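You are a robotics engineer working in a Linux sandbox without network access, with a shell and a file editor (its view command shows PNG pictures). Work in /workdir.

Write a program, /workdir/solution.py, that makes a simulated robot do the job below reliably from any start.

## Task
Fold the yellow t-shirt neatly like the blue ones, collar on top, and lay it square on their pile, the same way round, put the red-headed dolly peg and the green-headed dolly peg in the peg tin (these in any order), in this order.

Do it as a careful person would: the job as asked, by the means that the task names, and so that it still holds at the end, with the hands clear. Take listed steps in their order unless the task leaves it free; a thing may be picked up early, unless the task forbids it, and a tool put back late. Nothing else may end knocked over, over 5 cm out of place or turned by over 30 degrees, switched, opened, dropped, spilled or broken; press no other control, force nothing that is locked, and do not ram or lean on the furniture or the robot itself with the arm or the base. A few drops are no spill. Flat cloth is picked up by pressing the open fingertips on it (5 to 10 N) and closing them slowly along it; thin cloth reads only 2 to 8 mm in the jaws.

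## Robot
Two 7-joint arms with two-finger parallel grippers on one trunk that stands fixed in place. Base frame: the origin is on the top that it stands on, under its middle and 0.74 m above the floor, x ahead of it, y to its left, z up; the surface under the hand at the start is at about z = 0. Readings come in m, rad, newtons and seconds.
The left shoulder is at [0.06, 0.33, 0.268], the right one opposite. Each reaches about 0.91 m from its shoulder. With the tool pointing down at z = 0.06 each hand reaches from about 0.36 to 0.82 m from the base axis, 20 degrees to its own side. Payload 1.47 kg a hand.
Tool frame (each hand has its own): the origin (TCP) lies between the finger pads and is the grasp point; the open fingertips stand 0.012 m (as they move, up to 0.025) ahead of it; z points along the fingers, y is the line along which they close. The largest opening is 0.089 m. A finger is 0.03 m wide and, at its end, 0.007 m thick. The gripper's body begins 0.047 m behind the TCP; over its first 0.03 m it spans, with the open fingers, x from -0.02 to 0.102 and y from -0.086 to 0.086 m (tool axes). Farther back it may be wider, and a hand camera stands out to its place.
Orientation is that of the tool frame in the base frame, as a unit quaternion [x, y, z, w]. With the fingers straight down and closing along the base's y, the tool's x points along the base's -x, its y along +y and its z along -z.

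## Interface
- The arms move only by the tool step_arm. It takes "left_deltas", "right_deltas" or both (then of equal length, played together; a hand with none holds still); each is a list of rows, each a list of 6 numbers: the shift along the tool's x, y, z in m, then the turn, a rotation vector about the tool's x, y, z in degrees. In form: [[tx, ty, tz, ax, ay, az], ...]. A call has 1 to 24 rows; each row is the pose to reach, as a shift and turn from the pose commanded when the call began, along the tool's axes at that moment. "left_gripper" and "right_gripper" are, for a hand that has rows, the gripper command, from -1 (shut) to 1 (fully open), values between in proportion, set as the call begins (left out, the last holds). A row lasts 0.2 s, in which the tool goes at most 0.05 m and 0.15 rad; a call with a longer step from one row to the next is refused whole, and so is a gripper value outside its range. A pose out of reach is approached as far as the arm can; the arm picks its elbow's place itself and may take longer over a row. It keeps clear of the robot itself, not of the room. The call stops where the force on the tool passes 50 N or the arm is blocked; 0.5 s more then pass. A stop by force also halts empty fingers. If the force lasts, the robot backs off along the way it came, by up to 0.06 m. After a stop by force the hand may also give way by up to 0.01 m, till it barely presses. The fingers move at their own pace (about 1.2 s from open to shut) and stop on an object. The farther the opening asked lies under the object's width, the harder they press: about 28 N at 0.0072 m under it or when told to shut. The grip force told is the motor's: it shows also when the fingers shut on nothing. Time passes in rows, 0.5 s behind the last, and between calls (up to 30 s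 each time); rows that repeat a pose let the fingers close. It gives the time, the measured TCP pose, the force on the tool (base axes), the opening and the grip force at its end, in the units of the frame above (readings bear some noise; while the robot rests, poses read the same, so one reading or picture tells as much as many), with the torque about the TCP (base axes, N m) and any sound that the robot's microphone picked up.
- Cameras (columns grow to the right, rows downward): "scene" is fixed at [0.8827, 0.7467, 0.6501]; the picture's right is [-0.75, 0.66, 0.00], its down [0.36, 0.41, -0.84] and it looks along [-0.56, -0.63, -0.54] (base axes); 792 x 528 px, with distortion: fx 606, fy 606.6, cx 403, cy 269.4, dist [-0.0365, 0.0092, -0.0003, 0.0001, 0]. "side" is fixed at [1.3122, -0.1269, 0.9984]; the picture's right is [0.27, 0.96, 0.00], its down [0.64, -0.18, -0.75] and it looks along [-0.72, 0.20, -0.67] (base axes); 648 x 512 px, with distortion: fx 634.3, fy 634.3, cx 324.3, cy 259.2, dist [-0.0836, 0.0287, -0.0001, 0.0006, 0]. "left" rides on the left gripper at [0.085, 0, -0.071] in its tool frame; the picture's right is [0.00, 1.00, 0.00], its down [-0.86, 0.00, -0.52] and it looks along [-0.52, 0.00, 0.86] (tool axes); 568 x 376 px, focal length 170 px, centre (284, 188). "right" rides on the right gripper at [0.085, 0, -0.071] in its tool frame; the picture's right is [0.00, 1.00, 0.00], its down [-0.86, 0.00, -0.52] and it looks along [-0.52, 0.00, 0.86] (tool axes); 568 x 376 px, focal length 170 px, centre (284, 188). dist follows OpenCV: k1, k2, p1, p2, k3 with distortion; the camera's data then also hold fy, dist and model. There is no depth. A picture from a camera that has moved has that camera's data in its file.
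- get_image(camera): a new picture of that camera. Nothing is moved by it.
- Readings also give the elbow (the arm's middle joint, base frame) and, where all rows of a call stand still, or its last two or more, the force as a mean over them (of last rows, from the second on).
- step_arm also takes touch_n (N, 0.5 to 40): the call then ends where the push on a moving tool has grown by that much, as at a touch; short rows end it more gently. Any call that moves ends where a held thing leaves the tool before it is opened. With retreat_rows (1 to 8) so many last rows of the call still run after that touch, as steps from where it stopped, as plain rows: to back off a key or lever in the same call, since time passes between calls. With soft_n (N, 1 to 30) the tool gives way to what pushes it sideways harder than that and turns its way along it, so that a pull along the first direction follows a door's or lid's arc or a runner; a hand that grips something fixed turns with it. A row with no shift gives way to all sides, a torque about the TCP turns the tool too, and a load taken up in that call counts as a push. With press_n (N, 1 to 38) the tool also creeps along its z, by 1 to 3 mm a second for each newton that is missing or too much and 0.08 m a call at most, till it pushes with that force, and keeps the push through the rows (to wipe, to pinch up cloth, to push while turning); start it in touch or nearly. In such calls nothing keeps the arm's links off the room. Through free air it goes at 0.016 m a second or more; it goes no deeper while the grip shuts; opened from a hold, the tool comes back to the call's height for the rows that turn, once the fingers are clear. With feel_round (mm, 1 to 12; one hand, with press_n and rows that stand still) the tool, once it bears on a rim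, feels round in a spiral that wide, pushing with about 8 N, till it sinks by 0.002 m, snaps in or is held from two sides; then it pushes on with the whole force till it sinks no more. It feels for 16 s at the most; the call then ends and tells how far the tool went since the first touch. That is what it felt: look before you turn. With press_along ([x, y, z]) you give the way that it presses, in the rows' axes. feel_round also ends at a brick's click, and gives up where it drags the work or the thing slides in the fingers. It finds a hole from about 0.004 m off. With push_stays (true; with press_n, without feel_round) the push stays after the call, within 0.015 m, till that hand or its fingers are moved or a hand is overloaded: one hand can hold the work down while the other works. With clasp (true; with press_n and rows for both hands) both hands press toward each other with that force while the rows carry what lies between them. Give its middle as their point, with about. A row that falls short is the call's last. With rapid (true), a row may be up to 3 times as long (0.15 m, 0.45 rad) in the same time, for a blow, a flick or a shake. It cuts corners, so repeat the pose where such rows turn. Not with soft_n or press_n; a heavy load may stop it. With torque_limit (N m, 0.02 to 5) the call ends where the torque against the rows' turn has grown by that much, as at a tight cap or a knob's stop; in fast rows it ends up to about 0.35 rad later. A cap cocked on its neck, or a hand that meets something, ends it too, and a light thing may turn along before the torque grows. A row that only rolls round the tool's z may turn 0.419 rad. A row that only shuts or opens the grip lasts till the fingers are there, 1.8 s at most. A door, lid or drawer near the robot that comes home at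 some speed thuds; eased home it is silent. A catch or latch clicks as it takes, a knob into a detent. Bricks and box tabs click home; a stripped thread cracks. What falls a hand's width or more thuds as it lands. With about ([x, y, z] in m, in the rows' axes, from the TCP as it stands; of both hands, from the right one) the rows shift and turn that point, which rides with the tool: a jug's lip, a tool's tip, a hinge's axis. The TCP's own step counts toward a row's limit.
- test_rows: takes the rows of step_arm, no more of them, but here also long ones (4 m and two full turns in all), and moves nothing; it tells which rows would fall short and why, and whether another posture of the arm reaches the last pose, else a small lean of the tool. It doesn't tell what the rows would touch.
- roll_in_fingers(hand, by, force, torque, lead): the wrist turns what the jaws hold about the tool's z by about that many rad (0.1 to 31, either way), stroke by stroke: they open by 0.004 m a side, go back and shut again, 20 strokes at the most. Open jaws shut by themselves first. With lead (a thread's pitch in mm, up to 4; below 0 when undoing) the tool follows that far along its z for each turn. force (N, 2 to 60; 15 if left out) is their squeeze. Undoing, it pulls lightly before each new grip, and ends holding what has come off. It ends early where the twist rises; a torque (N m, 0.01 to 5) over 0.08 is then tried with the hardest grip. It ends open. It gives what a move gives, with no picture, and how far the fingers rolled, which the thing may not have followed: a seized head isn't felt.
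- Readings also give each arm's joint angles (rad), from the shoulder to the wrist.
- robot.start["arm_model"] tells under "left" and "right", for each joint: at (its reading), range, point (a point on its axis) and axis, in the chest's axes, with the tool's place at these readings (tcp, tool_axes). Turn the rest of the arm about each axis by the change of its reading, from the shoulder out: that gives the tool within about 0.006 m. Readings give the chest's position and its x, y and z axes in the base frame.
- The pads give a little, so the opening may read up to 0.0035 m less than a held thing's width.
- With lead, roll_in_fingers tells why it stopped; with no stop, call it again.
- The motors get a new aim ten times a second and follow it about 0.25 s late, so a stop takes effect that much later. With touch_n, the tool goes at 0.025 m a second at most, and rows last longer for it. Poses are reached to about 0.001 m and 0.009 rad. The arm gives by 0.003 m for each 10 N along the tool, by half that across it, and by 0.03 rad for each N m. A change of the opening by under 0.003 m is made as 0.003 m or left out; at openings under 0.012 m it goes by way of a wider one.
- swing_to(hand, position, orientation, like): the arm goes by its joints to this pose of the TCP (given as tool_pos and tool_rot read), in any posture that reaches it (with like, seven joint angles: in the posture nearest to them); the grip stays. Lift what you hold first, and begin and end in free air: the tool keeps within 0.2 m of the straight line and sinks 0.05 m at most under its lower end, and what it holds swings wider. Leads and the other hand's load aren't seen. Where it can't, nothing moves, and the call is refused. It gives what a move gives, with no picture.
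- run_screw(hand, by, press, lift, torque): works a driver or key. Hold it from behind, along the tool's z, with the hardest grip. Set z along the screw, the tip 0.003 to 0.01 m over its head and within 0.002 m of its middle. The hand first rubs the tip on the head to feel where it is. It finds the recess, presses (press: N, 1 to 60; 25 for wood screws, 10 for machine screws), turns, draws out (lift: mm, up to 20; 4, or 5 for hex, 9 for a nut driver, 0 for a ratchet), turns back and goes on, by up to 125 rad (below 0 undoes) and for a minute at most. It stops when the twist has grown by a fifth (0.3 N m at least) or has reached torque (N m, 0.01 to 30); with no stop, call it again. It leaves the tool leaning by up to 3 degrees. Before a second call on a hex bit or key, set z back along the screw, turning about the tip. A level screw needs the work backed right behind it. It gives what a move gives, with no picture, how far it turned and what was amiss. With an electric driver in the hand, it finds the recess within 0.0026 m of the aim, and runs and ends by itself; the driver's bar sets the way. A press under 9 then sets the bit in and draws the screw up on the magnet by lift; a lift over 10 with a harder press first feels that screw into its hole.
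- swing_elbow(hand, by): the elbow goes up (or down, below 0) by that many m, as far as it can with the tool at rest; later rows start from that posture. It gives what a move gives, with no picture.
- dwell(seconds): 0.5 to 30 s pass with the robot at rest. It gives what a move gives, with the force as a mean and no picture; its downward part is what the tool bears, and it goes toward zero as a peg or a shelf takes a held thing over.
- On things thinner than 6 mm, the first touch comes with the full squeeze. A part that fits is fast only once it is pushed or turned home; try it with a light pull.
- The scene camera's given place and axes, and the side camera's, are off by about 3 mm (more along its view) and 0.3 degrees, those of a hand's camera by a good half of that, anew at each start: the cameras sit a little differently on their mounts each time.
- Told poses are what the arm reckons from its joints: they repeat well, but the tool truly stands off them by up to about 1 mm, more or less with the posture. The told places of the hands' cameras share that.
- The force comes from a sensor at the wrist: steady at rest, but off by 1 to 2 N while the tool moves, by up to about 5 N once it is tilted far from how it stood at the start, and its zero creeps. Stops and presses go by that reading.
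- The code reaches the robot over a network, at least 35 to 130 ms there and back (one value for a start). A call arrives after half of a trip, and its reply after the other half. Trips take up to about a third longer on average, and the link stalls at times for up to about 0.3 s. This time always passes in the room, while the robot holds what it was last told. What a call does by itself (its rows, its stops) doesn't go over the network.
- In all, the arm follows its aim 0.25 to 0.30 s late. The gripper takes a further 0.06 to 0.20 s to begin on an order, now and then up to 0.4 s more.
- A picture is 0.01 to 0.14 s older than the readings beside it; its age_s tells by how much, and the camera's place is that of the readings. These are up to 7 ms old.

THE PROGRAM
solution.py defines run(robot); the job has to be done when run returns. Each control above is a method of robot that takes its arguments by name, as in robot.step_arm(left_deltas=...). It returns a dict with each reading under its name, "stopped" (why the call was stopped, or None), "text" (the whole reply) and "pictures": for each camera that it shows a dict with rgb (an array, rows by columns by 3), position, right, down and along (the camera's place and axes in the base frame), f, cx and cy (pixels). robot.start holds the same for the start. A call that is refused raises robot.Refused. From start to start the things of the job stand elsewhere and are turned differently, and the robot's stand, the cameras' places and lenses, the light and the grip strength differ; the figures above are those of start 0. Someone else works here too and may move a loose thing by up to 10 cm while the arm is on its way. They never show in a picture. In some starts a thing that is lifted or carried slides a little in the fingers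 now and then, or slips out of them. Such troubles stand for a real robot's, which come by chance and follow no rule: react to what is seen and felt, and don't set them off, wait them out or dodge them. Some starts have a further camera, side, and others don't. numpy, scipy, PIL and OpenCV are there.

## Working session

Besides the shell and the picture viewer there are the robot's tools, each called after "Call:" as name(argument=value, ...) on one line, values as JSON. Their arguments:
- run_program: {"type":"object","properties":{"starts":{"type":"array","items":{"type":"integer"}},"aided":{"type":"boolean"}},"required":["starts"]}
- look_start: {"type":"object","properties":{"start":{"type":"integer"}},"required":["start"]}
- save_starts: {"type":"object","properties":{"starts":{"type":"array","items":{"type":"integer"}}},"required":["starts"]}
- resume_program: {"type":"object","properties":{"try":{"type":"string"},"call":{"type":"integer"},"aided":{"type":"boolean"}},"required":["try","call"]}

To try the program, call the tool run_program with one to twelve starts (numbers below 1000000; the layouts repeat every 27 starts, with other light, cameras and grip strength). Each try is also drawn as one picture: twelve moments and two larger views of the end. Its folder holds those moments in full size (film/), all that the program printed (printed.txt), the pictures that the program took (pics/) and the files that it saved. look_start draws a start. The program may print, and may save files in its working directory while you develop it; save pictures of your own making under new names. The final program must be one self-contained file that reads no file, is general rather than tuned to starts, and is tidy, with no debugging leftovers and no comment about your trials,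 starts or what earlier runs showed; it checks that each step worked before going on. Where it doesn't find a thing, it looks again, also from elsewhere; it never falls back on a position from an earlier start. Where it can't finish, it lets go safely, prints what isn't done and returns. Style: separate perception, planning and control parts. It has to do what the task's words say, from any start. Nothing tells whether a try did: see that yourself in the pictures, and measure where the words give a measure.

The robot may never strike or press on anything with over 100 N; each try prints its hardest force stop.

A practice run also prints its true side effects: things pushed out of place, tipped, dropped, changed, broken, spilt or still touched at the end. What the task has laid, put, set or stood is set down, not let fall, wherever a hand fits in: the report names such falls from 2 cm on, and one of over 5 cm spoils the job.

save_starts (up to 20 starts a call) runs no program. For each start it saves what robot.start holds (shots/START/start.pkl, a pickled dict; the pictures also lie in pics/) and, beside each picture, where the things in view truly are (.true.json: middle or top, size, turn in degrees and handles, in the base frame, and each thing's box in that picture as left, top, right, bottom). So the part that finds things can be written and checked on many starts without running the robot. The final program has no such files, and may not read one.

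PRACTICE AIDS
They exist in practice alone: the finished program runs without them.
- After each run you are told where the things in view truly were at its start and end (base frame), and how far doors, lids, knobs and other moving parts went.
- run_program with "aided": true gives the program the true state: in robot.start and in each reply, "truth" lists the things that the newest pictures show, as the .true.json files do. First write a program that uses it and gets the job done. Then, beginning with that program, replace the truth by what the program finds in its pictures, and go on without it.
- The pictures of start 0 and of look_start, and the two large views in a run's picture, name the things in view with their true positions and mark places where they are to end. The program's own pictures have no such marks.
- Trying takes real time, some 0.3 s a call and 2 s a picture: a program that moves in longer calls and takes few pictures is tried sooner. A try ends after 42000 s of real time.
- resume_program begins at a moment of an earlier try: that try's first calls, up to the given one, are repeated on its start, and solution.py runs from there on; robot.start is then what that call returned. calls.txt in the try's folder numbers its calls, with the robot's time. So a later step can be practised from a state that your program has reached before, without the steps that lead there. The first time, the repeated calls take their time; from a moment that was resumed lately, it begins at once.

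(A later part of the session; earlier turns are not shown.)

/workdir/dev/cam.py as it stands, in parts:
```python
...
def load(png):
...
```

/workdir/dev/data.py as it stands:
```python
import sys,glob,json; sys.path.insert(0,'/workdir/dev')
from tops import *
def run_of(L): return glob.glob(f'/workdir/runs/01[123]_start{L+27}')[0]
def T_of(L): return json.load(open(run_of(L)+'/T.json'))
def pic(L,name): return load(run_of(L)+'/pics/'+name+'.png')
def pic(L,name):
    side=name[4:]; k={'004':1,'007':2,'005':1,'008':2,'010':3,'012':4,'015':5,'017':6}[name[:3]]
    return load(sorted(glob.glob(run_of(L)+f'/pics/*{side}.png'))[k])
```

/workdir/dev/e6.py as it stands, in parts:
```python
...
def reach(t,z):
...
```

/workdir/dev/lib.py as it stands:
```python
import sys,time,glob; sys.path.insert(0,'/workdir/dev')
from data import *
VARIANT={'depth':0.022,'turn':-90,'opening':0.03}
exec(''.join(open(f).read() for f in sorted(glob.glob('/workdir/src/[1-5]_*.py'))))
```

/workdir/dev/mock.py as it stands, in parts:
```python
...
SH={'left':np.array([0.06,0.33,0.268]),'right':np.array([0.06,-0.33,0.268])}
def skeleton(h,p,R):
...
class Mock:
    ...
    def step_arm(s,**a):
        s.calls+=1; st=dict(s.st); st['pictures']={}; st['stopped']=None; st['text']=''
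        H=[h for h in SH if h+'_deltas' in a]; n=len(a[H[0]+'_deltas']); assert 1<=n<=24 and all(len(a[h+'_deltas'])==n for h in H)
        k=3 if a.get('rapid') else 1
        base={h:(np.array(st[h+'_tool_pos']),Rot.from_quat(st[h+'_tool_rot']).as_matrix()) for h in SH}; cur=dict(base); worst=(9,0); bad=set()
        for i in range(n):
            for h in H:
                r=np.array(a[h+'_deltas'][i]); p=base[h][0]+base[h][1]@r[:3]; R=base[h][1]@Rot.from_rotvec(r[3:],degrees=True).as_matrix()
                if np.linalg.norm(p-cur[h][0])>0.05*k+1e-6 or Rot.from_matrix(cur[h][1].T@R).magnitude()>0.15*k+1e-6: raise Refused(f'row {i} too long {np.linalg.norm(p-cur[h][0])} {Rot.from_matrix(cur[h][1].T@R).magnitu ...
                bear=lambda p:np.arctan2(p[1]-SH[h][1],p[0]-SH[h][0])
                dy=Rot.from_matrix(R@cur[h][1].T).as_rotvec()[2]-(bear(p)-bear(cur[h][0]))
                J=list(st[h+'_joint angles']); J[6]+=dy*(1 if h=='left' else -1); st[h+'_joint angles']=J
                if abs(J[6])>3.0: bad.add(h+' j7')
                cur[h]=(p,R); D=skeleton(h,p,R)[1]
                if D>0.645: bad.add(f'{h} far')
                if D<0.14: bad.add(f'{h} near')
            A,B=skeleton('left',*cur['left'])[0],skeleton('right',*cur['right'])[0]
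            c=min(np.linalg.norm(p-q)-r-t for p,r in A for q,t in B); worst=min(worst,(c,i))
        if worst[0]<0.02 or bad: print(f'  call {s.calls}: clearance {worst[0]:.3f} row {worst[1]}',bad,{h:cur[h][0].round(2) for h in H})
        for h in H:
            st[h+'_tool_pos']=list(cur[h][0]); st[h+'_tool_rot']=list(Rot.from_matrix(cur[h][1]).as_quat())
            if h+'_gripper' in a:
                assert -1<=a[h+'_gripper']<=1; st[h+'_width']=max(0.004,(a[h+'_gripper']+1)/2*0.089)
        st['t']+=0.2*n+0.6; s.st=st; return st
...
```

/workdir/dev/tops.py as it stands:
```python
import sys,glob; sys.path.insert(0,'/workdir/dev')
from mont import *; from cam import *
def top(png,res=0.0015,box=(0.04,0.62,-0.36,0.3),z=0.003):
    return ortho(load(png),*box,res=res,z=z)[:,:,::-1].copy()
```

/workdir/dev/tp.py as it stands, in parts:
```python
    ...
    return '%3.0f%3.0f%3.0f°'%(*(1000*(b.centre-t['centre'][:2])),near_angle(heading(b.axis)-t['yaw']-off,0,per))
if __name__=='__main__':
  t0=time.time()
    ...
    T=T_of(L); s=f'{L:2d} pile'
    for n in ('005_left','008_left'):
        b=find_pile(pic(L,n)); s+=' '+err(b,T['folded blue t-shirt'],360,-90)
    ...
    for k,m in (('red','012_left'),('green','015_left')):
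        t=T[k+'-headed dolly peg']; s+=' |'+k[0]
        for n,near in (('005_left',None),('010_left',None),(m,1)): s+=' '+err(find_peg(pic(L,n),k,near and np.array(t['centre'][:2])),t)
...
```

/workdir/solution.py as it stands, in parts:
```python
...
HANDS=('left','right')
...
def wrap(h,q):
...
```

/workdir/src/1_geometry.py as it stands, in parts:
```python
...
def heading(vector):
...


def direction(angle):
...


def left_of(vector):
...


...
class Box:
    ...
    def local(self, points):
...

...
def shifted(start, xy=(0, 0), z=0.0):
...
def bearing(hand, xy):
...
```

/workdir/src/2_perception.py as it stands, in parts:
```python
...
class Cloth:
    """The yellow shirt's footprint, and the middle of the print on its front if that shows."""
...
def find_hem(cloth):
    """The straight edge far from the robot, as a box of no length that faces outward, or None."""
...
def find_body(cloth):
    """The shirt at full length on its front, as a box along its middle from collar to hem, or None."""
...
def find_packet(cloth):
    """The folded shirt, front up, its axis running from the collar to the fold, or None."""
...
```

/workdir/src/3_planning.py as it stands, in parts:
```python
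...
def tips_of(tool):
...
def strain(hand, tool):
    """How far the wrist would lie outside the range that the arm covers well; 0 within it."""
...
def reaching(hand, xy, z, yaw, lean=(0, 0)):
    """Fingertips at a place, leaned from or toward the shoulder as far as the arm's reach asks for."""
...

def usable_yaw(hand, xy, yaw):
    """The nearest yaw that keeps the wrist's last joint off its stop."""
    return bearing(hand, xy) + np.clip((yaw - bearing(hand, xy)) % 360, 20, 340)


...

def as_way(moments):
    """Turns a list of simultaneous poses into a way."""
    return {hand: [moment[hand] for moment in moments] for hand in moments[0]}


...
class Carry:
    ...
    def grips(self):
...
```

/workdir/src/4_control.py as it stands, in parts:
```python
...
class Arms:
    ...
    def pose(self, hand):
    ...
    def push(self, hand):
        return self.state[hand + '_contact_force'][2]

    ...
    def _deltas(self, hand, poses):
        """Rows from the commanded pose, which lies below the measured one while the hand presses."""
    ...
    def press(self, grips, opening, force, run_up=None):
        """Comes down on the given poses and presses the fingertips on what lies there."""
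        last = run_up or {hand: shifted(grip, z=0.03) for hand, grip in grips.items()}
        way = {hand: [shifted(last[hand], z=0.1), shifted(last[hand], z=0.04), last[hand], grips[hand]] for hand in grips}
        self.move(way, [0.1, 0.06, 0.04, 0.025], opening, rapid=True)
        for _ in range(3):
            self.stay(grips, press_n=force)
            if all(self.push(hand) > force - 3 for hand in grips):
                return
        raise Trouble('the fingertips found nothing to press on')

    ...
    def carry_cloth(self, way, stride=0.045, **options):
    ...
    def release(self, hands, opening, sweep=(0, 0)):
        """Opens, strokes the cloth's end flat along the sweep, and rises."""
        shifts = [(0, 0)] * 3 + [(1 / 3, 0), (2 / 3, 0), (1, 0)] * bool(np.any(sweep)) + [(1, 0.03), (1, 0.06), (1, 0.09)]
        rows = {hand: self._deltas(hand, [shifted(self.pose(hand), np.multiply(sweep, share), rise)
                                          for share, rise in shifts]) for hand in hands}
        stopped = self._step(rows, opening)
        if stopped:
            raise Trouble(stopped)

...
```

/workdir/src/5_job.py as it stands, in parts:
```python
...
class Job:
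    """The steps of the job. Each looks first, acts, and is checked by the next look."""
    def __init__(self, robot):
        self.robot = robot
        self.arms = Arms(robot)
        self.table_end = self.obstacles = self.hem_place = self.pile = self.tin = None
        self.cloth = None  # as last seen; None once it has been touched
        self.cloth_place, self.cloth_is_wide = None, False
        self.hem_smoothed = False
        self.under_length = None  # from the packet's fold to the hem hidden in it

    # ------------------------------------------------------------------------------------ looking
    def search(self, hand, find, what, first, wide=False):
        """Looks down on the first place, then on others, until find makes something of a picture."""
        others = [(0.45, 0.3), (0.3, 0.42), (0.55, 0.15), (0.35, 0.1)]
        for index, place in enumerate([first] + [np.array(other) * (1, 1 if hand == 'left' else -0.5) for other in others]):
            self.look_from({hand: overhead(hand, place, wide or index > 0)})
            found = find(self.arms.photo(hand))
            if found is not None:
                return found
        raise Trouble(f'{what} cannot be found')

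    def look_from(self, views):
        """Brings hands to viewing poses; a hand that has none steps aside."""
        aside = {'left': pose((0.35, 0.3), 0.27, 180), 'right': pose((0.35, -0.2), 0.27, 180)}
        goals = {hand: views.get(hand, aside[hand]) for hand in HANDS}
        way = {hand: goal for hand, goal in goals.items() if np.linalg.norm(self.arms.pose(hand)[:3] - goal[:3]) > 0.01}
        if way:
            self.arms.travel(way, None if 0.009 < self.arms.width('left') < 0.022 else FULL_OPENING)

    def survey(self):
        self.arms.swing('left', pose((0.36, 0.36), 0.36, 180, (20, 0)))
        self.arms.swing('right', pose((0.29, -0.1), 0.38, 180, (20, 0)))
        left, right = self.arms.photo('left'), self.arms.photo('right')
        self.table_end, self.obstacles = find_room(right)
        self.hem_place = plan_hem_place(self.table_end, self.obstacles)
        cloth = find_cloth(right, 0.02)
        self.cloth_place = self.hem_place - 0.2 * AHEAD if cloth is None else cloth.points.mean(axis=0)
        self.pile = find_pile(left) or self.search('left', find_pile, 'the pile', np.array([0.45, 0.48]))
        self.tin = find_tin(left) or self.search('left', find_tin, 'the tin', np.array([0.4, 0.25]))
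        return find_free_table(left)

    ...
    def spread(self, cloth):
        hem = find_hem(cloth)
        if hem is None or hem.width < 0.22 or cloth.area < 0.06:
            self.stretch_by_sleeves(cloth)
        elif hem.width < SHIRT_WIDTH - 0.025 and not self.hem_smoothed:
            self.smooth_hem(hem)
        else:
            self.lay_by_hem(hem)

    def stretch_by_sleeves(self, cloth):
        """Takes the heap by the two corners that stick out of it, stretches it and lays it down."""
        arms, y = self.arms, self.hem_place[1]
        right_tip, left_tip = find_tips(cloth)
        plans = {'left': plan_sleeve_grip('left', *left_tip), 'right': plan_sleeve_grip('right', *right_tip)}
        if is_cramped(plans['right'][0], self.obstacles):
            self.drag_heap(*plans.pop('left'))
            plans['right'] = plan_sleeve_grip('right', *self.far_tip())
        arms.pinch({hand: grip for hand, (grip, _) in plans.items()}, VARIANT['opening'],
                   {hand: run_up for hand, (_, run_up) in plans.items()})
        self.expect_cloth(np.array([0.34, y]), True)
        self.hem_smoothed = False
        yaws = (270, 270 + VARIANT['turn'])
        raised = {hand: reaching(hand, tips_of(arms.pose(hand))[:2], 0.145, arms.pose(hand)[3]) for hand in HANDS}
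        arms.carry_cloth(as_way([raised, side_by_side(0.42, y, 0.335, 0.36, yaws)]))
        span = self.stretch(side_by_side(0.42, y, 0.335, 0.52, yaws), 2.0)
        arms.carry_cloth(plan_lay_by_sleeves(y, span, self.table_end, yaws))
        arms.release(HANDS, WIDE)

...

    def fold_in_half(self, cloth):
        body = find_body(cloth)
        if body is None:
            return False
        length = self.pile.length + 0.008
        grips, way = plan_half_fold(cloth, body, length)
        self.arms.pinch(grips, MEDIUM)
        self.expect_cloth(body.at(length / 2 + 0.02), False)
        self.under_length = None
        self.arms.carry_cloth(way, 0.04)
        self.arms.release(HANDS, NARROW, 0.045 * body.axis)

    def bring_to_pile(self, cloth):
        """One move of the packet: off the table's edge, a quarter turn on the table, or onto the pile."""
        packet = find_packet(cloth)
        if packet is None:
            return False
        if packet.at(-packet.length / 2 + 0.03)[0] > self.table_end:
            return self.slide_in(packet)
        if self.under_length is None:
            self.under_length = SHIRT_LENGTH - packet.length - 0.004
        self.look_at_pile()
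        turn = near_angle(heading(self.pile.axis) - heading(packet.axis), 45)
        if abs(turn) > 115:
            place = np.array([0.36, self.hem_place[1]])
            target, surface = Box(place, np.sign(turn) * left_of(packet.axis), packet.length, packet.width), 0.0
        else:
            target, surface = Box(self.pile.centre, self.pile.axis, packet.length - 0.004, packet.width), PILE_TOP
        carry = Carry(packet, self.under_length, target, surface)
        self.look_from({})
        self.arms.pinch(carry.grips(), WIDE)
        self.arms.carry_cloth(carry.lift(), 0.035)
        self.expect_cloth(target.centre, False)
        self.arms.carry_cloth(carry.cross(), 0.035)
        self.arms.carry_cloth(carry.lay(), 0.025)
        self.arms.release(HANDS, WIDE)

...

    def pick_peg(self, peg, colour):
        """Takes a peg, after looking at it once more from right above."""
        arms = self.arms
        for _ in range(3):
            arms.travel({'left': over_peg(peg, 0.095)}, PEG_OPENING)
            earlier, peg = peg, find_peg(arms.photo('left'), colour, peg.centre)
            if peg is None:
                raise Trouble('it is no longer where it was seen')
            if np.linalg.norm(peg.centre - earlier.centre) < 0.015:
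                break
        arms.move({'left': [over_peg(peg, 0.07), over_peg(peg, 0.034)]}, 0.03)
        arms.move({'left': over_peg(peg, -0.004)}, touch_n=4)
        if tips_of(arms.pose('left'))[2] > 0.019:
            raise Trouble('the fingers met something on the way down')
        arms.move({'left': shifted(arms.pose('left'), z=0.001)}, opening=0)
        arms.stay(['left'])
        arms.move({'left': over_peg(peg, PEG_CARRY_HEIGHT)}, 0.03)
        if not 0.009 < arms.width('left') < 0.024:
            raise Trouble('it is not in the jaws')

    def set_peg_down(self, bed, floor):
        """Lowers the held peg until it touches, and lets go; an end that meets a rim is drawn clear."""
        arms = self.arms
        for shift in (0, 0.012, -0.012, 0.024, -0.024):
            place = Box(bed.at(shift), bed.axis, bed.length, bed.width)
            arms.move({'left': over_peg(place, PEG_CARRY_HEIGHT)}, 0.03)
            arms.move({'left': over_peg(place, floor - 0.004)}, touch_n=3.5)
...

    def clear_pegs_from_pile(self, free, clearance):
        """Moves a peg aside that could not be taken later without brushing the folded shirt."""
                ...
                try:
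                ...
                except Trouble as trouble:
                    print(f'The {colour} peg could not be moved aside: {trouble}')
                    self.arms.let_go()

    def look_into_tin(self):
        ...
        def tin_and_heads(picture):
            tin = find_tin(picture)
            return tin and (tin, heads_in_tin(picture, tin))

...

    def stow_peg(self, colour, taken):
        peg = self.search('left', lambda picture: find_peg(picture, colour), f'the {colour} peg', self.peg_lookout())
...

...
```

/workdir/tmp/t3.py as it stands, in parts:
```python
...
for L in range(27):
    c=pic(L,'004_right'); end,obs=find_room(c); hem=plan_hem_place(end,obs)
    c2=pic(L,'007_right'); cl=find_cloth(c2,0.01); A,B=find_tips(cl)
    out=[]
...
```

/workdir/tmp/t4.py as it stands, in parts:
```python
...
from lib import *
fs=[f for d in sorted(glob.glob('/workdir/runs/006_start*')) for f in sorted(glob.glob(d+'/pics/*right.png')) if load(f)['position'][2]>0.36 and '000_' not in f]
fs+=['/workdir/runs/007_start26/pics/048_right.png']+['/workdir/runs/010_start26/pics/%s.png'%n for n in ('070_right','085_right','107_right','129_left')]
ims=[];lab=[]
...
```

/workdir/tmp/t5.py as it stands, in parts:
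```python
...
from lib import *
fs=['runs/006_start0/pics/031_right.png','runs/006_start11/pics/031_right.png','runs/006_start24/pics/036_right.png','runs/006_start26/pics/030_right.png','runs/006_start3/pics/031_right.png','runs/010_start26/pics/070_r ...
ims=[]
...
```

View /workdir/tmp/a.png

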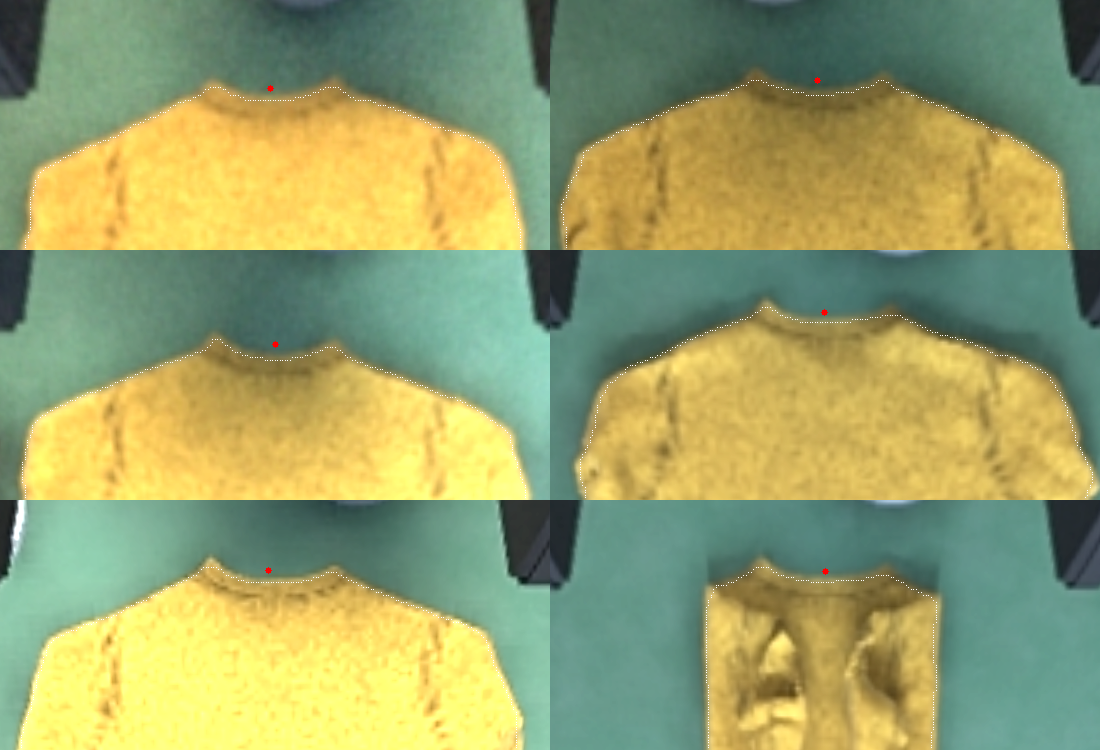

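```bash
cd /workdir; python3 - <<'EOF'
p='src/5_job.py'; s=open(p).read()
s=s.replace("""        self.under_length = None  # from the packet's fold to the hem hidden in it
""","""        self.full_length = SHIRT_LENGTH
        self.under_length = None  # from the packet's fold to the hem hidden in it
""")
s=s.replace("""        self.under_length = None
        self.arms.carry_cloth(way, 0.04)""","""        self.full_length, self.under_length = body.length, None
        self.arms.carry_cloth(way, 0.04)""")
s=s.replace("self.under_length = SHIRT_LENGTH - packet.length - 0.004","self.under_length = self.full_length - packet.length - 0.002")
open(p,'w').write(s)
EOF
cat > dev/mock2.py <<'EOF'
"""Dry run of the whole program with canned perception."""
import sys,copy,pickle; sys.path.insert(0,'/workdir/dev')
import lib
from lib import *
from mock import skeleton, Refused, SH, Rot
G=lib.__dict__
REAL={k:G[k] for k in ('find_cloth','find_room','find_free_table','find_pile','find_tin','find_peg','heads_in_tin')}
def canned(f,h=0.005): return REAL['find_cloth'](load('/workdir/runs/'+f),h)
CAN={'S1':canned('006_start26/pics/014_right.png'),'S1b':canned('006_start1/pics/014_right.png'),'flat':canned('006_start26/pics/030_right.png'),'one':canned('007_start26/pics/048_right.png'),'strip':canned('010_start26/pics/070_right.png'),'packet':canned('010_start26/pics/085_right.png')}
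def moved(c,frm,to,turn=0,stretch=None):
    R=np.array([direction(turn),direction(turn+90)]); f=lambda p:(p-frm)@R+to
    return Cloth(f(c.points),c.area,None if c.print_at is None else f(c.print_at))
class Mock:
    Refused=Refused
    def __init__(s,L,quiet=False):
        s.L=L; s.T=T_of(L); s.start=pickle.load(open(f'/workdir/shots/{L}/start.pkl','rb')); s.st=dict(s.start); s.calls=s.shots=0; s.held=0.004; s.span=None; s.trace=[]; s.quiet=quiet
    def where(s):
        import inspect
        return '/'.join([f.function for f in inspect.stack()[2:] if f.function in ('survey','clear_pegs_from_pile','drag_heap','far_tip','stretch_by_sleeves','smooth_hem','lay_by_hem','fold','fold_in_half','bring_to_pile','slide_in','tug','pick_peg','set_peg_down','stow_peg','look_from','pinch','release','carry_cloth','let_go')][::-1])
    def swing_to(s,hand,position,orientation,like):
        st=dict(s.st); st[hand+'_tool_pos']=position; st[hand+'_tool_rot']=orientation; st[hand+'_joint angles']=like; st['t']+=2; st['stopped']=None; s.st=st; s.calls+=1; return st
    def step_arm(s,**a):
        import json; json.dumps(a)
        s.calls+=1; st=dict(s.st); st['pictures']={}; st['stopped']=None; st['text']=''
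        H=[h for h in SH if h+'_deltas' in a]; n=len(a[H[0]+'_deltas']); assert 1<=n<=24 and all(len(a[h+'_deltas'])==n for h in H)
        k=3 if a.get('rapid') else 1
        base={h:(np.array(st[h+'_tool_pos']),Rot.from_quat(st[h+'_tool_rot']).as_matrix()) for h in SH}; cur=dict(base); worst=(9,0); bad={}; dt=0; low=9
        for i in range(n):
            step=0
            for h in H:
                r=np.array(a[h+'_deltas'][i]); p=base[h][0]+base[h][1]@r[:3]; R=base[h][1]@Rot.from_rotvec(r[3:],degrees=True).as_matrix()
                step=max(step,np.linalg.norm(p-cur[h][0]))
                if np.linalg.norm(p-cur[h][0])>0.05*k+1e-6 or Rot.from_matrix(cur[h][1].T@R).magnitude()>0.15*k+1e-6: raise Refused(f'row {i} too long {np.linalg.norm(p-cur[h][0])} {Rot.from_matrix(cur[h][1].T@R).magnitude()}')
                bear=lambda p:np.arctan2(p[1]-SH[h][1],p[0]-SH[h][0])
                dq=Rot.from_matrix(R@cur[h][1].T).as_rotvec(); zz=-R[:,2]
                dy=(dq@zz+dq[2])/(1+zz[2])-(bear(p)-bear(cur[h][0]))
                J=list(st[h+'_joint angles']); J[6]+=dy*(1 if h=='left' else -1); st[h+'_joint angles']=J
                if abs(J[6])>2.95: bad[h+' j7']=round(J[6],2)
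                cur[h]=(p,R); D=skeleton(h,p,R)[1]
                if D>0.645: bad[f'{h} far']=max(round(D,3),bad.get(f'{h} far',0))
                if D<0.14: bad[f'{h} near']=min(round(D,3),bad.get(f'{h} near',9))
            dt+=max(0.2,step/0.025) if 'touch_n' in a else 0.2
            A,B=skeleton('left',*cur['left'])[0],skeleton('right',*cur['right'])[0]
            c=min(np.linalg.norm(p-q)-r-t for p,r in A for q,t in B); worst=min(worst,(c,i))
            if 'touch_n' in a and len(H)==2 and s.span and cur['left'][0][1]-cur['right'][0][1]>s.span: st['stopped']='touch'; break
        w=s.where()
        if worst[0]<0.008 or bad: print(f'  L{s.L} c{s.calls} {w}: clearance {worst[0]:.3f} row {worst[1]}/{n}',bad,{h[0]:cur[h][0].round(2).tolist() for h in SH})
        for h in H:
            st[h+'_tool_pos']=list(cur[h][0]); st[h+'_tool_rot']=list(Rot.from_matrix(cur[h][1]).as_quat())
            if 'press_n' in a: st[h+'_contact_force']=[0,0,a['press_n']]
            elif np.abs(a[h+'_deltas']).max()>0: st[h+'_contact_force']=[0,0,0]
            if h+'_gripper' in a:
                assert -1<=a[h+'_gripper']<=1; st[h+'_width']=max(s.held,(a[h+'_gripper']+1)/2*0.089)
        st['t']+=dt+0.6+0.8*('press_n' in a); s.st=st; s.trace.append((w,n,round(dt,1),{h:cur[h][0].round(3).tolist() for h in H})); return st
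    def get_image(s,camera):
        s.shots+=1; return {'pictures':{camera:camera}}
def box(t,flip=0):
    return Box(np.array(t['centre'][:2]),direction(t['yaw']+flip),*t['size'][:2])
def dry(L,curl=False,off=(0.02,0.005),verbose=False):
    m=Mock(L); T=m.T; W={'cloth':REAL['find_cloth'](pic(L,'007_right'),0.01),'in':{}}
    pile=REAL['find_pile'](pic(L,'008_left')); pegs={c:box(T[c+'-headed dolly peg']) for c in PEG_COLOURS}
    G['find_cloth']=lambda p,h:W['cloth']; G['find_room']=lambda p:REAL['find_room'](pic(L,'004_right')); G['find_free_table']=lambda p:REAL['find_free_table'](pic(L,'005_left'))
    G['find_pile']=lambda p:pile; G['find_tin']=lambda p,near=None:box(T['peg tin']); G['find_peg']=lambda p,c,near=None:pegs[c]; G['heads_in_tin']=lambda p,t:dict(W['in'])
    class J(Job):
        def drag_heap(s,grip,run_up):
            super().drag_heap(grip,run_up); W['cloth']=moved(W['cloth'],grip[:2],grip[:2]+0.8*(s.arms.pose('left')[:2]-grip[:2]))
        def stretch_by_sleeves(s,c):
            m.span=0.40; super().stretch_by_sleeves(c); k=CAN['S1b' if curl else 'S1']; W['cloth']=moved(k,find_hem(k).centre,np.array([0.493,s.hem_place[1]-0.015]))
        def smooth_hem(s,hem):
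            super().smooth_hem(hem); W['cloth']=moved(CAN['S1'],find_hem(CAN['S1']).centre,hem.centre)
        def lay_by_hem(s,hem):
            m.span=hem.width-0.02; super().lay_by_hem(hem); b=find_body(CAN['flat']); W['cloth']=moved(CAN['flat'],b.at(b.length/2),s.hem_place); W['next']=['one','strip']
        def fold_side(s,side):
            rel=s.arms.release
            def release(*a):
                rel(*a); k=CAN[W['next'].pop(0)]; b=find_body(k); W['cloth']=moved(k,b.at(b.length/2),s.hem_place)
            s.arms.release=release; r=super().fold_side(side); del s.arms.release; return r
        def put(s,centre,axis):
            k=CAN['packet']; b=find_packet(k); loc=b.local(k.points); n=Box(centre,axis,0,0)
            f=lambda l:centre+np.outer(l[:,0]*1.07,axis)+np.outer(l[:,1]*0.97,left_of(axis))
            W['cloth']=Cloth(f(loc),k.area*1.04,f(b.local(k.print_at)[None])[0])
        def fold_in_half(s,c):
            super().fold_in_half(c); s.put(s.hem_place+[0.04-0.115,0],-AHEAD)
        def slide_in(s,p):
            super().slide_in(p); s.put(s.cloth_place,p.axis)
        def bring_to_pile(s,c):
            W['carry']=None; old=G['Carry']
            class C(old):
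                def __init__(q,*a): super().__init__(*a); W['carry']=q
            G['Carry']=C
            try: super().bring_to_pile(c)
            finally: G['Carry']=old
            q=W['carry']
            if q: s.put(q.target.centre+(np.array(off) if q.surface else 0),q.target.axis)
        def tug(s,c):
            super().tug(c); s.put(pile.centre,pile.axis)
        def pick_peg(s,p,c):
            m.held=0.016; W['c']=c; super().pick_peg(p,c)
        def set_peg_down(s,bed,floor):
            super().set_peg_down(bed,floor); m.held=0.004
            if floor: W['in'][W['c']]=bed.at(0.037)
            else: pegs[W['c']]=bed; print('  moved aside',W['c'],bed.centre.round(3))
    old=G['Job']; G['Job']=J
    try: G['run'](m)
    finally: G['Job']=old
    print('L',L,'t',round(m.st['t'],1),'calls',m.calls,'shots',m.shots)
    if verbose:
        for t in m.trace: print(t)
    return m
if __name__=='__main__':
    for L in map(int,sys.argv[2:]) if sys.argv[2:] else range(27): dry(L,curl=L%3==0,verbose='v' in sys.argv[1])
EOF
ls shots | tr '\n' ' '; python3 dev/mock2.py v 0
```

```text
0 1 10 11 12 13 14 15 16 17 18 19 2 20 21 22 23 24 25 26 27 28 29 3 30 31 32 33 34 35 36 37 38 39 4 5 6 7 8 9 Done: the yellow shirt lies folded on the pile, and both pegs are in the tin.
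L 0 t 178.3 calls 91 shots 25
('clear_pegs_from_pile/look_from', 2, 0.4, {'left': [0.483, 0.305, 0.273], 'right': [0.35, -0.2, 0.27]})
('look_from', 2, 0.4, {'left': [0.35, 0.3, 0.27], 'right': [0.27, -0.129, 0.273]})
('stretch_by_sleeves/stretch_by_sleeves/pinch', 10, 2.0, {'left': [0.369, -0.067, 0.031], 'right': [0.227, -0.19, 0.032]})
('stretch_by_sleeves/stretch_by_sleeves/pinch', 3, 0.6, {'left': [0.369, -0.067, 0.031], 'right': [0.227, -0.19, 0.032]})
('stretch_by_sleeves/stretch_by_sleeves/pinch', 3, 0.6, {'left': [0.369, -0.067, 0.031], 'right': [0.227, -0.19, 0.032]})
('stretch_by_sleeves/stretch_by_sleeves/carry_cloth', 14, 2.8, {'left': [0.42, 0.15, 0.363], 'right': [0.42, -0.21, 0.363]})
('stretch_by_sleeves/stretch_by_sleeves/carry_cloth', 9, np.float64(1.1), {'left': [0.42, 0.177, 0.362], 'right': [0.42, -0.237, 0.362]})
('stretch_by_sleeves/stretch_by_sleeves/carry_cloth', 15, 3.0, {'left': [0.24, 0.143, 0.07], 'right': [0.24, -0.203, 0.07]})
('stretch_by_sleeves/stretch_by_sleeves/release', 6, 1.2, {'left': [0.24, 0.143, 0.16], 'right': [0.24, -0.203, 0.16]})
('look_from', 5, 1.0, {'left': [0.35, 0.3, 0.27], 'right': [0.304, -0.03, 0.359]})
('smooth_hem/smooth_hem', 9, 1.8, {'left': [0.482, 0.037, 0.031], 'right': [0.47, -0.125, 0.031]})
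('smooth_hem/smooth_hem', 3, 0.6, {'left': [0.482, 0.037, 0.031], 'right': [0.47, -0.125, 0.031]})
('smooth_hem/smooth_hem', 10, 2.0, {'left': [0.489, 0.127, 0.113], 'right': [0.463, -0.215, 0.113]})
('look_from', 4, 0.8, {'left': [0.35, 0.3, 0.27], 'right': [0.323, -0.031, 0.359]})
('lay_by_hem/lay_by_hem/pinch', 8, 1.6, {'left': [0.484, 0.096, 0.031], 'right': [0.468, -0.184, 0.031]})
('lay_by_hem/lay_by_hem/pinch', 3, 0.6, {'left': [0.484, 0.096, 0.031], 'right': [0.468, -0.184, 0.031]})
('lay_by_hem/lay_by_hem/pinch', 3, 0.6, {'left': [0.484, 0.096, 0.031], 'right': [0.468, -0.184, 0.031]})
('lay_by_hem/lay_by_hem/carry_cloth', 12, 2.4, {'left': [0.25, 0.105, 0.453], 'right': [0.25, -0.165, 0.453]})
('lay_by_hem/lay_by_hem/carry_cloth', 4, np.float64(0.6), {'left': [0.25, 0.12, 0.451], 'right': [0.25, -0.18, 0.451]})
('lay_by_hem/lay_by_hem/carry_cloth', 17, 3.4, {'left': [0.54, 0.116, 0.035], 'right': [0.54, -0.176, 0.035]})
('lay_by_hem/lay_by_hem/release', 6, 1.2, {'left': [0.54, 0.116, 0.125], 'right': [0.54, -0.176, 0.125]})
('look_from', 4, 0.8, {'left': [0.35, 0.3, 0.27], 'right': [0.305, -0.03, 0.359]})
('fold/pinch', 11, 2.2, {'left': [0.536, -0.169, 0.031], 'right': [0.236, -0.205, 0.032]})
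('fold/pinch', 3, 0.6, {'left': [0.536, -0.169, 0.031], 'right': [0.236, -0.205, 0.032]})
('fold/pinch', 3, 0.6, {'left': [0.536, -0.169, 0.031], 'right': [0.236, -0.205, 0.032]})
('fold/carry_cloth', 9, 1.8, {'left': [0.536, -0.106, 0.044], 'right': [0.236, -0.07, 0.044]})
('fold/release/release', 6, 1.2, {'left': [0.536, -0.106, 0.134], 'right': [0.236, -0.07, 0.134]})
('look_from', 5, 1.0, {'left': [0.35, 0.3, 0.27], 'right': [0.311, -0.021, 0.359]})
('fold/pinch', 9, 1.8, {'left': [0.231, 0.154, 0.031], 'right': [0.536, 0.106, 0.031]})
('fold/pinch', 3, 0.6, {'left': [0.231, 0.154, 0.031], 'right': [0.536, 0.106, 0.031]})
('fold/pinch', 3, 0.6, {'left': [0.231, 0.154, 0.031], 'right': [0.536, 0.106, 0.031]})
('fold/carry_cloth', 9, 1.8, {'left': [0.231, -0.005, 0.044], 'right': [0.536, 0.042, 0.044]})
('fold/release/release', 6, 1.2, {'left': [0.231, -0.005, 0.134], 'right': [0.536, 0.042, 0.134]})
('look_from', 4, 0.8, {'left': [0.35, 0.3, 0.27], 'right': [0.308, 0.026, 0.359]})
('fold_in_half/fold_in_half/pinch', 9, 1.8, {'left': [0.158, 0.042, 0.032], 'right': [0.158, -0.102, 0.032]})
('fold_in_half/fold_in_half/pinch', 3, 0.6, {'left': [0.158, 0.042, 0.032], 'right': [0.158, -0.102, 0.032]})
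('fold_in_half/fold_in_half/pinch', 3, 0.6, {'left': [0.158, 0.042, 0.032], 'right': [0.158, -0.102, 0.032]})
('fold_in_half/fold_in_half/carry_cloth', 17, 3.4, {'left': [0.578, 0.042, 0.041], 'right': [0.578, -0.102, 0.041]})
('fold_in_half/fold_in_half/release', 9, 1.8, {'left': [0.623, 0.042, 0.131], 'right': [0.623, -0.102, 0.131]})
('look_from', 6, 1.2, {'left': [0.35, 0.3, 0.27], 'right': [0.445, -0.03, 0.273]})
('bring_to_pile/bring_to_pile/look_from', 3, 0.6, {'left': [0.48, 0.508, 0.273], 'right': [0.35, -0.2, 0.27]})
('bring_to_pile/bring_to_pile/look_from', 3, 0.6, {'left': [0.35, 0.3, 0.27]})
('bring_to_pile/bring_to_pile/pinch', 10, 2.0, {'left': [0.556, 0.045, 0.035], 'right': [0.556, -0.101, 0.034]})
('bring_to_pile/bring_to_pile/pinch', 3, 0.6, {'left': [0.556, 0.045, 0.035], 'right': [0.556, -0.101, 0.034]})
('bring_to_pile/bring_to_pile/pinch', 3, 0.6, {'left': [0.556, 0.045, 0.035], 'right': [0.556, -0.101, 0.034]})
('bring_to_pile/bring_to_pile/carry_cloth', 10, 2.0, {'left': [0.422, 0.045, 0.296], 'right': [0.422, -0.101, 0.297]})
('bring_to_pile/bring_to_pile/carry_cloth', 18, 3.6, {'left': [0.285, -0.131, 0.293], 'right': [0.431, -0.144, 0.294]})
('bring_to_pile/bring_to_pile/carry_cloth', 16, 3.2, {'left': [0.285, 0.035, 0.038], 'right': [0.431, 0.034, 0.039]})
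('bring_to_pile/bring_to_pile/release', 6, 1.2, {'left': [0.285, 0.035, 0.128], 'right': [0.431, 0.034, 0.129]})
('look_from', 3, 0.6, {'left': [0.35, 0.3, 0.27], 'right': [0.321, -0.03, 0.273]})
('bring_to_pile/bring_to_pile/look_from', 3, 0.6, {'left': [0.48, 0.508, 0.273], 'right': [0.35, -0.2, 0.27]})
('bring_to_pile/bring_to_pile/look_from', 3, 0.6, {'left': [0.35, 0.3, 0.27]})
('bring_to_pile/bring_to_pile/pinch', 8, 1.6, {'left': [0.431, 0.04, 0.034], 'right': [0.285, 0.041, 0.035]})
('bring_to_pile/bring_to_pile/pinch', 3, 0.6, {'left': [0.431, 0.04, 0.034], 'right': [0.285, 0.041, 0.035]})
('bring_to_pile/bring_to_pile/pinch', 3, 0.6, {'left': [0.431, 0.04, 0.034], 'right': [0.285, 0.041, 0.035]})
('bring_to_pile/bring_to_pile/carry_cloth', 10, 2.0, {'left': [0.431, -0.087, 0.326], 'right': [0.285, -0.099, 0.325]})
('bring_to_pile/bring_to_pile/carry_cloth', 24, 4.8, {'left': [0.538, 0.58, 0.324], 'right': [0.531, 0.423, 0.31]})
('bring_to_pile/bring_to_pile/carry_cloth', 14, 2.8, {'left': [0.45, 0.577, 0.089], 'right': [0.448, 0.425, 0.084]})
('bring_to_pile/bring_to_pile/release', 6, 1.2, {'left': [0.45, 0.577, 0.179], 'right': [0.448, 0.425, 0.174]})
('look_from', 6, 1.2, {'left': [0.48, 0.508, 0.273], 'right': [0.35, -0.2, 0.27]})
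('tug/tug/pinch', 10, 2.0, {'left': [0.438, 0.509, 0.089]})
('tug/tug/pinch', 3, 0.6, {'left': [0.438, 0.509, 0.089]})
('tug/tug/pinch', 3, 0.6, {'left': [0.438, 0.509, 0.089]})
('tug/tug/carry_cloth', 4, 0.8, {'left': [0.422, 0.504, 0.095]})
('tug/tug/release', 6, 1.2, {'left': [0.422, 0.504, 0.185]})
('look_from', 5, 1.0, {'left': [0.5, 0.514, 0.273]})
('look_from', 2, 0.4, {'left': [0.483, 0.305, 0.273]})
('stow_peg/pick_peg/pick_peg', 7, 1.4, {'left': [0.564, 0.358, 0.12]})
('stow_peg/pick_peg/pick_peg', 3, 0.6, {'left': [0.564, 0.358, 0.059]})
('stow_peg/pick_peg/pick_peg', 1, np.float64(1.5), {'left': [0.564, 0.358, 0.021]})
('stow_peg/pick_peg/pick_peg', 1, 0.2, {'left': [0.564, 0.358, 0.022]})
('stow_peg/pick_peg/pick_peg', 3, 0.6, {'left': [0.564, 0.358, 0.022]})
('stow_peg/pick_peg/pick_peg', 3, 0.6, {'left': [0.564, 0.358, 0.1]})
('stow_peg', 7, 1.4, {'left': [0.453, 0.308, 0.1]})
('stow_peg/set_peg_down/set_peg_down', 1, 0.2, {'left': [0.453, 0.308, 0.1]})
('stow_peg/set_peg_down/set_peg_down', 2, np.float64(2.7), {'left': [0.453, 0.308, 0.033]})
('stow_peg/set_peg_down/set_peg_down/release', 6, 1.2, {'left': [0.453, 0.308, 0.123]})
('look_from', 5, 1.0, {'left': [0.483, 0.305, 0.273]})
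('stow_peg/pick_peg/pick_peg', 2, 0.4, {'left': [0.615, 0.286, 0.12]})
('stow_peg/pick_peg/pick_peg', 3, 0.6, {'left': [0.615, 0.286, 0.059]})
('stow_peg/pick_peg/pick_peg', 1, np.float64(1.5), {'left': [0.615, 0.286, 0.021]})
('stow_peg/pick_peg/pick_peg', 1, 0.2, {'left': [0.615, 0.286, 0.022]})
('stow_peg/pick_peg/pick_peg', 3, 0.6, {'left': [0.615, 0.286, 0.022]})
('stow_peg/pick_peg/pick_peg', 3, 0.6, {'left': [0.615, 0.286, 0.1]})
('stow_peg', 13, 2.6, {'left': [0.431, 0.308, 0.1]})
('stow_peg/set_peg_down/set_peg_down', 1, 0.2, {'left': [0.431, 0.308, 0.1]})
('stow_peg/set_peg_down/set_peg_down', 2, np.float64(2.7), {'left': [0.431, 0.308, 0.033]})
('stow_peg/set_peg_down/set_peg_down/release', 6, 1.2, {'left': [0.431, 0.308, 0.123]})
('look_from', 5, 1.0, {'left': [0.483, 0.305, 0.273]})
```

```bash
cd /workdir; time python3 dev/mock2.py q 2>&1 | grep -v '^Done' | cut -c1-230
```

```text
L 0 t 178.3 calls 91 shots 25
  L1 c21 fold/pinch: clearance 0.108 row 4/11 {'left far': np.float64(0.648)} {'l': [0.52, -0.21, 0.03], 'r': [0.22, -0.24, 0.03]}
L 1 t 169.1 calls 87 shots 24
L 2 t 168.5 calls 87 shots 24
  moved aside red [0.348 0.262]
  L3 c16 stretch_by_sleeves/stretch_by_sleeves/drag_heap/drag_heap/look_from: clearance -0.023 row 4/5 {} {'l': [0.41, -0.15, 0.2], 'r': [0.35, -0.2, 0.27]}
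  L3 c17 stretch_by_sleeves/stretch_by_sleeves/drag_heap/drag_heap/pinch: clearance -0.044 row 6/7 {} {'l': [0.37, -0.18, 0.03], 'r': [0.35, -0.2, 0.27]}
  L3 c18 stretch_by_sleeves/stretch_by_sleeves/drag_heap/drag_heap/pinch: clearance -0.044 row 0/3 {} {'l': [0.37, -0.18, 0.03], 'r': [0.35, -0.2, 0.27]}
  L3 c19 stretch_by_sleeves/stretch_by_sleeves/drag_heap/drag_heap/pinch: clearance -0.044 row 0/3 {} {'l': [0.37, -0.18, 0.03], 'r': [0.35, -0.2, 0.27]}
  L3 c20 stretch_by_sleeves/stretch_by_sleeves/drag_heap/drag_heap/carry_cloth: clearance -0.018 row 0/6 {} {'l': [0.42, -0.03, 0.04], 'r': [0.35, -0.2, 0.27]}
L 3 t 203.9 calls 108 shots 27
L 4 t 170.3 calls 87 shots 24
L 5 t 169.7 calls 87 shots 24
L 6 t 179.3 calls 91 shots 25
L 7 t 177.1 calls 93 shots 25
  L8 c21 fold/pinch: clearance 0.108 row 3/11 {'left far': np.float64(0.651)} {'l': [0.54, -0.2, 0.03], 'r': [0.24, -0.23, 0.03]}
L 8 t 170.7 calls 87 shots 24
L 9 t 176.7 calls 91 shots 25
L 10 t 167.9 calls 87 shots 24
  L11 c38 look_from: clearance -0.003 row 1/3 {} {'l': [0.35, 0.3, 0.27], 'r': [0.28, 0.1, 0.36]}
  L11 c54 look_from: clearance 0.002 row 0/3 {} {'l': [0.35, 0.3, 0.27], 'r': [0.32, 0.04, 0.27]}
L 11 t 177.5 calls 93 shots 25
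L 12 t 175.3 calls 91 shots 25
L 13 t 167.7 calls 87 shots 24
L 14 t 168.7 calls 87 shots 24
  L15 c61 bring_to_pile/bring_to_pile/release: clearance 0.034 row 0/6 {'right far': np.float64(0.646)} {'l': [0.41, 0.53, 0.18], 'r': [0.41, 0.39, 0.18]}
L 15 t 175.3 calls 91 shots 25
  L16 c32 look_from: clearance -0.003 row 1/3 {} {'l': [0.35, 0.3, 0.27], 'r': [0.28, 0.1, 0.36]}
  L16 c48 look_from: clearance 0.002 row 0/3 {} {'l': [0.35, 0.3, 0.27], 'r': [0.32, 0.04, 0.27]}
L 16 t 169.5 calls 87 shots 24
  L17 c21 fold/pinch: clearance 0.087 row 10/11 {'left far': np.float64(0.65)} {'l': [0.5, -0.24, 0.03], 'r': [0.21, -0.27, 0.03]}
L 17 t 169.1 calls 87 shots 24
  L18 c5 stretch_by_sleeves/stretch_by_sleeves/drag_heap/drag_heap/look_from: clearance -0.005 row 3/4 {} {'l': [0.37, -0.09, 0.2], 'r': [0.35, -0.2, 0.27]}
  L18 c6 stretch_by_sleeves/stretch_by_sleeves/drag_heap/drag_heap/pinch: clearance -0.010 row 0/7 {} {'l': [0.33, -0.12, 0.03], 'r': [0.35, -0.2, 0.27]}
  L18 c7 stretch_by_sleeves/stretch_by_sleeves/drag_heap/drag_heap/pinch: clearance -0.008 row 0/3 {} {'l': [0.33, -0.12, 0.03], 'r': [0.35, -0.2, 0.27]}
  L18 c8 stretch_by_sleeves/stretch_by_sleeves/drag_heap/drag_heap/pinch: clearance -0.008 row 0/3 {} {'l': [0.33, -0.12, 0.03], 'r': [0.35, -0.2, 0.27]}
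  L18 c9 stretch_by_sleeves/stretch_by_sleeves/drag_heap/drag_heap/carry_cloth: clearance 0.002 row 0/6 {} {'l': [0.42, 0.01, 0.04], 'r': [0.35, -0.2, 0.27]}
L 18 t 186.1 calls 97 shots 26
L 19 t 170.7 calls 87 shots 24
L 20 t 171.9 calls 88 shots 24
  L21 c25 fold/pinch: clearance 0.100 row 5/12 {'left far': np.float64(0.646)} {'l': [0.51, -0.22, 0.03], 'r': [0.21, -0.25, 0.03]}
L 21 t 179.1 calls 91 shots 25
  L22 c57 bring_to_pile/bring_to_pile/release: clearance 0.037 row 0/6 {'right far': np.float64(0.646)} {'l': [0.43, 0.54, 0.18], 'r': [0.42, 0.39, 0.18]}
L 22 t 168.5 calls 87 shots 24
  moved aside red [0.348 0.25 ]
L 23 t 187.7 calls 98 shots 25
L 24 t 196.5 calls 101 shots 27
L 25 t 169.5 calls 87 shots 24
L 26 t 169.1 calls 87 shots 24
real	0m41.954s
user	0m41.732s
sys	0m0.604s
```

```bash
cd /workdir; python3 - <<'EOF'
p='src/3_planning.py'; s=open(p).read()
s=s.replace('''def usable_yaw(''','''def raised(hand, tool, rise):
    """The pose lifted, and drawn in toward the shoulder if it would get out of reach."""
    lifted = shifted(tool, z=rise)
    return shifted(lifted, min(0, strain(hand, tool) - strain(hand, lifted)) * direction(bearing(hand, tool)))


def usable_yaw(''')
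s=s.replace('''def as_way(''','''def aside(hand, others):
    """A waiting pose that leaves the other hand room for its poses."""
    side = 1 if hand == 'left' else -1
    y = side * max([0.05 * side + 0.25] + [side * tool[1] + 0.3 for tool in others])
    return pose((0.35, y), 0.27, 180)


def as_way(''')
open(p,'w').write(s)
p='src/4_control.py'; s=open(p).read()
s=s.replace("""        way = {hand: [shifted(last[hand], z=0.1), shifted(last[hand], z=0.04), last[hand], grips[hand]] for hand in grips}
""","""        way = {hand: [raised(hand, last[hand], rise) for rise in (0.1, 0.04, 0)] + [grips[hand]] for hand in grips}
""")
s=s.replace("""        rows = {hand: self._deltas(hand, [shifted(self.pose(hand), np.multiply(sweep, share), rise)
""","""        rows = {hand: self._deltas(hand, [raised(hand, shifted(self.pose(hand), np.multiply(sweep, share)), rise)
""")
open(p,'w').write(s)
p='src/5_job.py'; s=open(p).read()
s=s.replace("""        aside = {'left': pose((0.35, 0.3), 0.27, 180), 'right': pose((0.35, -0.2), 0.27, 180)}
        goals = {hand: views.get(hand, aside[hand]) for hand in HANDS}
""","""        goals = {hand: views.get(hand, aside(hand, views.values())) for hand in HANDS}
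""")
s=s.replace("""        raised = {hand: reaching(hand, tips_of(arms.pose(hand))[:2], 0.145, arms.pose(hand)[3]) for hand in HANDS}
        arms.carry_cloth(as_way([raised, side""","""        lifted = {hand: reaching(hand, tips_of(arms.pose(hand))[:2], 0.145, arms.pose(hand)[3]) for hand in HANDS}
        arms.carry_cloth(as_way([lifted, side""")
open(p,'w').write(s)
EOF
python3 dev/mock2.py q 2>&1 | grep -v '^Done' | grep -v '^L ' | cut -c1-230
cat > dev/wrap.py <<'EOF'


# ------------------------------------------------------------------ development add-on
import time as _time, pickle as _pickle
_LOG = open('log.txt', 'w')
def say(*a): print(*a, file=_LOG, flush=True)
def _things(rep):
    T = rep.get('truth', []); T = T if isinstance(T, list) else T['things']
    out = {}
    for t in T:
        if 'centre' in t and (t['name'] not in out or t['centre'][2] > out[t['name']]['centre'][2]): out[t['name']] = t
    return out
def _fmt(b):
    if isinstance(b, Box): return '(%.3f %.3f a%.0f L%.3f W%.3f)' % (*b.centre, heading(b.axis), b.length, b.width)
    if isinstance(b, Cloth): return 'cloth area %.3f hem %s body %s packet %s' % (b.area, _fmt(find_hem.f(b) if False else _F['find_hem'](b)), _fmt(_F['find_body'](b)), _fmt(_F['find_packet'](b)))
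    if isinstance(b, dict): return str({k: np.round(v, 3).tolist() for k, v in b.items()})
    return str(b)
_F = {k: globals()[k] for k in ('find_hem', 'find_body', 'find_packet', 'find_cloth', 'find_pile', 'find_tin', 'find_peg', 'heads_in_tin')}
def _logged(name):
    def f(*a):
        t = _time.process_time(); r = _F[name](*a); say('      ', name, a[1] if name == 'find_peg' else '', _fmt(r), 'cpu %.2f' % (_time.process_time() - t)); return r
    return f
for _k in ('find_cloth', 'find_pile', 'find_tin', 'find_peg', 'heads_in_tin'): globals()[_k] = _logged(_k)
class Spy:
    def __init__(s, robot):
        s.r = robot; s.start = robot.start; s.Refused = robot.Refused; s.n = 0; s.t0 = _time.time(); s.seen = {}
    def where(s):
        import sys
        f, out = sys._getframe(2), []
        while f:
            n = f.f_code.co_name
            if not n.startswith(('_', '<')) and n not in ('run', 'achieve', 'do_shirt', 'spread', 'move', 'travel') and 'Job' in str(type(f.f_locals.get('self'))) + ('Job' if 'Arms' in str(type(f.f_locals.get('self'))) else '') and n not in out: out.append(n)
            f = f.f_back
        return '/'.join(out[::-1])
    def log(s, l, w):
        s.n += 1
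        say(f"[{_time.time()-s.t0:.0f}s t={l['t']:.1f} c{s.n}] {w}", *[f"{h[0]}:{np.round(l[h+'_tool_pos'],3)} F{np.round(l[h+'_contact_force'],1)} w{l[h+'_width']*1000:.1f}" for h in HANDS], (l['stopped'] or '')[:90])
        extra = [t for t in l['text'].split('\n') if t and not t.startswith(('left_', 'right_', 'chest', 't:'))]
        if extra and not l['stopped']: say('     TEXT', ' | '.join(extra)[:400])
        return l
    def step_arm(s, **a): return s.log(s.r.step_arm(**a), s.where())
    def swing_to(s, **a): return s.log(s.r.swing_to(**a), 'swing')
    def get_image(s, camera):
        r = s.r.get_image(camera=camera); s.n += 1
        for k, t in _things(r).items():
            d = {q: t[q] for q in ('centre', 'yaw', 'tilt', 'corners', 'own_corners', 'neck', 'lies_open', 'top_z') if q in t}
            d.update({q: t[q] for q in t if q not in d and q not in ('name', 'size', 'box', 'foot_top_z', 'box_px') and 'yellow' in k})
            if d != s.seen.get(k) and any(w in k for w in ('shirt', 'peg')) and 'board' not in k: say('     truth', k, d)
            s.seen[k] = d
        say(f'   c{s.n} photo {camera}')
        return r
def _snap_after(name, cams):
    old = getattr(Arms, name)
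    def f(self, *a, **k):
        try: return old(self, *a, **k)
        finally:
            for c in cams:
                if c in self.robot.start['pictures'] or c == 'scene': self.robot.get_image(camera=c)
    setattr(Arms, name, f)
_print = print
def print(*a, **k):
    _print(*a, **k)
    if 'file' not in k: _print('PRINT', *a, file=_LOG, flush=True)
_run = run
def layout_of(robot):
    c = np.array(_things(robot.start)['peg tin']['centre'][:2])
    return int(np.linalg.norm(np.array(TINS) - c, axis=1).argmin())
EOF
cat > dev/build.py <<'EOF'
"""build.py [addon.py]: solution.py = src (+ wrap + addon)"""
import sys,glob,json; sys.path.insert(0,'/workdir/dev')
s=''.join(open(f).read() for f in sorted(glob.glob('/workdir/src/[1-5]_*.py')))
if sys.argv[1:]:
    from data import T_of
    s+=open('/workdir/dev/wrap.py').read()+'TINS = '+json.dumps([T_of(L)['peg tin']['centre'][:2] for L in range(27)])+'\n'+open(sys.argv[1]).read()
compile(s,'s','exec'); open('/workdir/solution.py','w').write(s)
EOF
cat > dev/a_pegs.py <<'EOF'
Job.do_shirt = lambda self: None
def run(robot):
    say('layout', layout_of(robot))
    _run(Spy(robot))
EOF
python3 dev/build.py dev/a_pegs.py; python3 - <<'EOF'
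import sys; sys.path.insert(0,'/workdir/dev')
from data import *
import numpy as np
T=np.array([T_of(L)['peg tin']['centre'][:2] for L in range(27)]); D=np.linalg.norm(T[:,None]-T[None],axis=-1)+np.eye(27); print(D.min(), np.argwhere(D<0.004))
EOF
```

```text
  moved aside red [0.348 0.262]
  moved aside red [0.348 0.25 ]
0.0 [[ 2  5]
 [ 2  6]
 [ 2  9]
 [ 3  7]
 [ 3 12]
 [ 3 13]
 [ 3 19]
 [ 3 23]
 [ 5  2]
 [ 5  6]
 [ 5  9]
 [ 6  2]
 [ 6  5]
 [ 6  9]
 [ 7  3]
 [ 7 12]
 [ 7 13]
 [ 7 19]
 [ 7 23]
 [ 9  2]
 [ 9  5]
 [ 9  6]
 [12  3]
 [12  7]
 [12 13]
 [12 19]
 [12 23]
 [13  3]
 [13  7]
 [13 12]
 [13 19]
 [13 23]
 [19  3]
 [19  7]
 [19 12]
 [19 13]
 [19 23]
 [23  3]
 [23  7]
 [23 12]
 [23 13]
 [23 19]]
```

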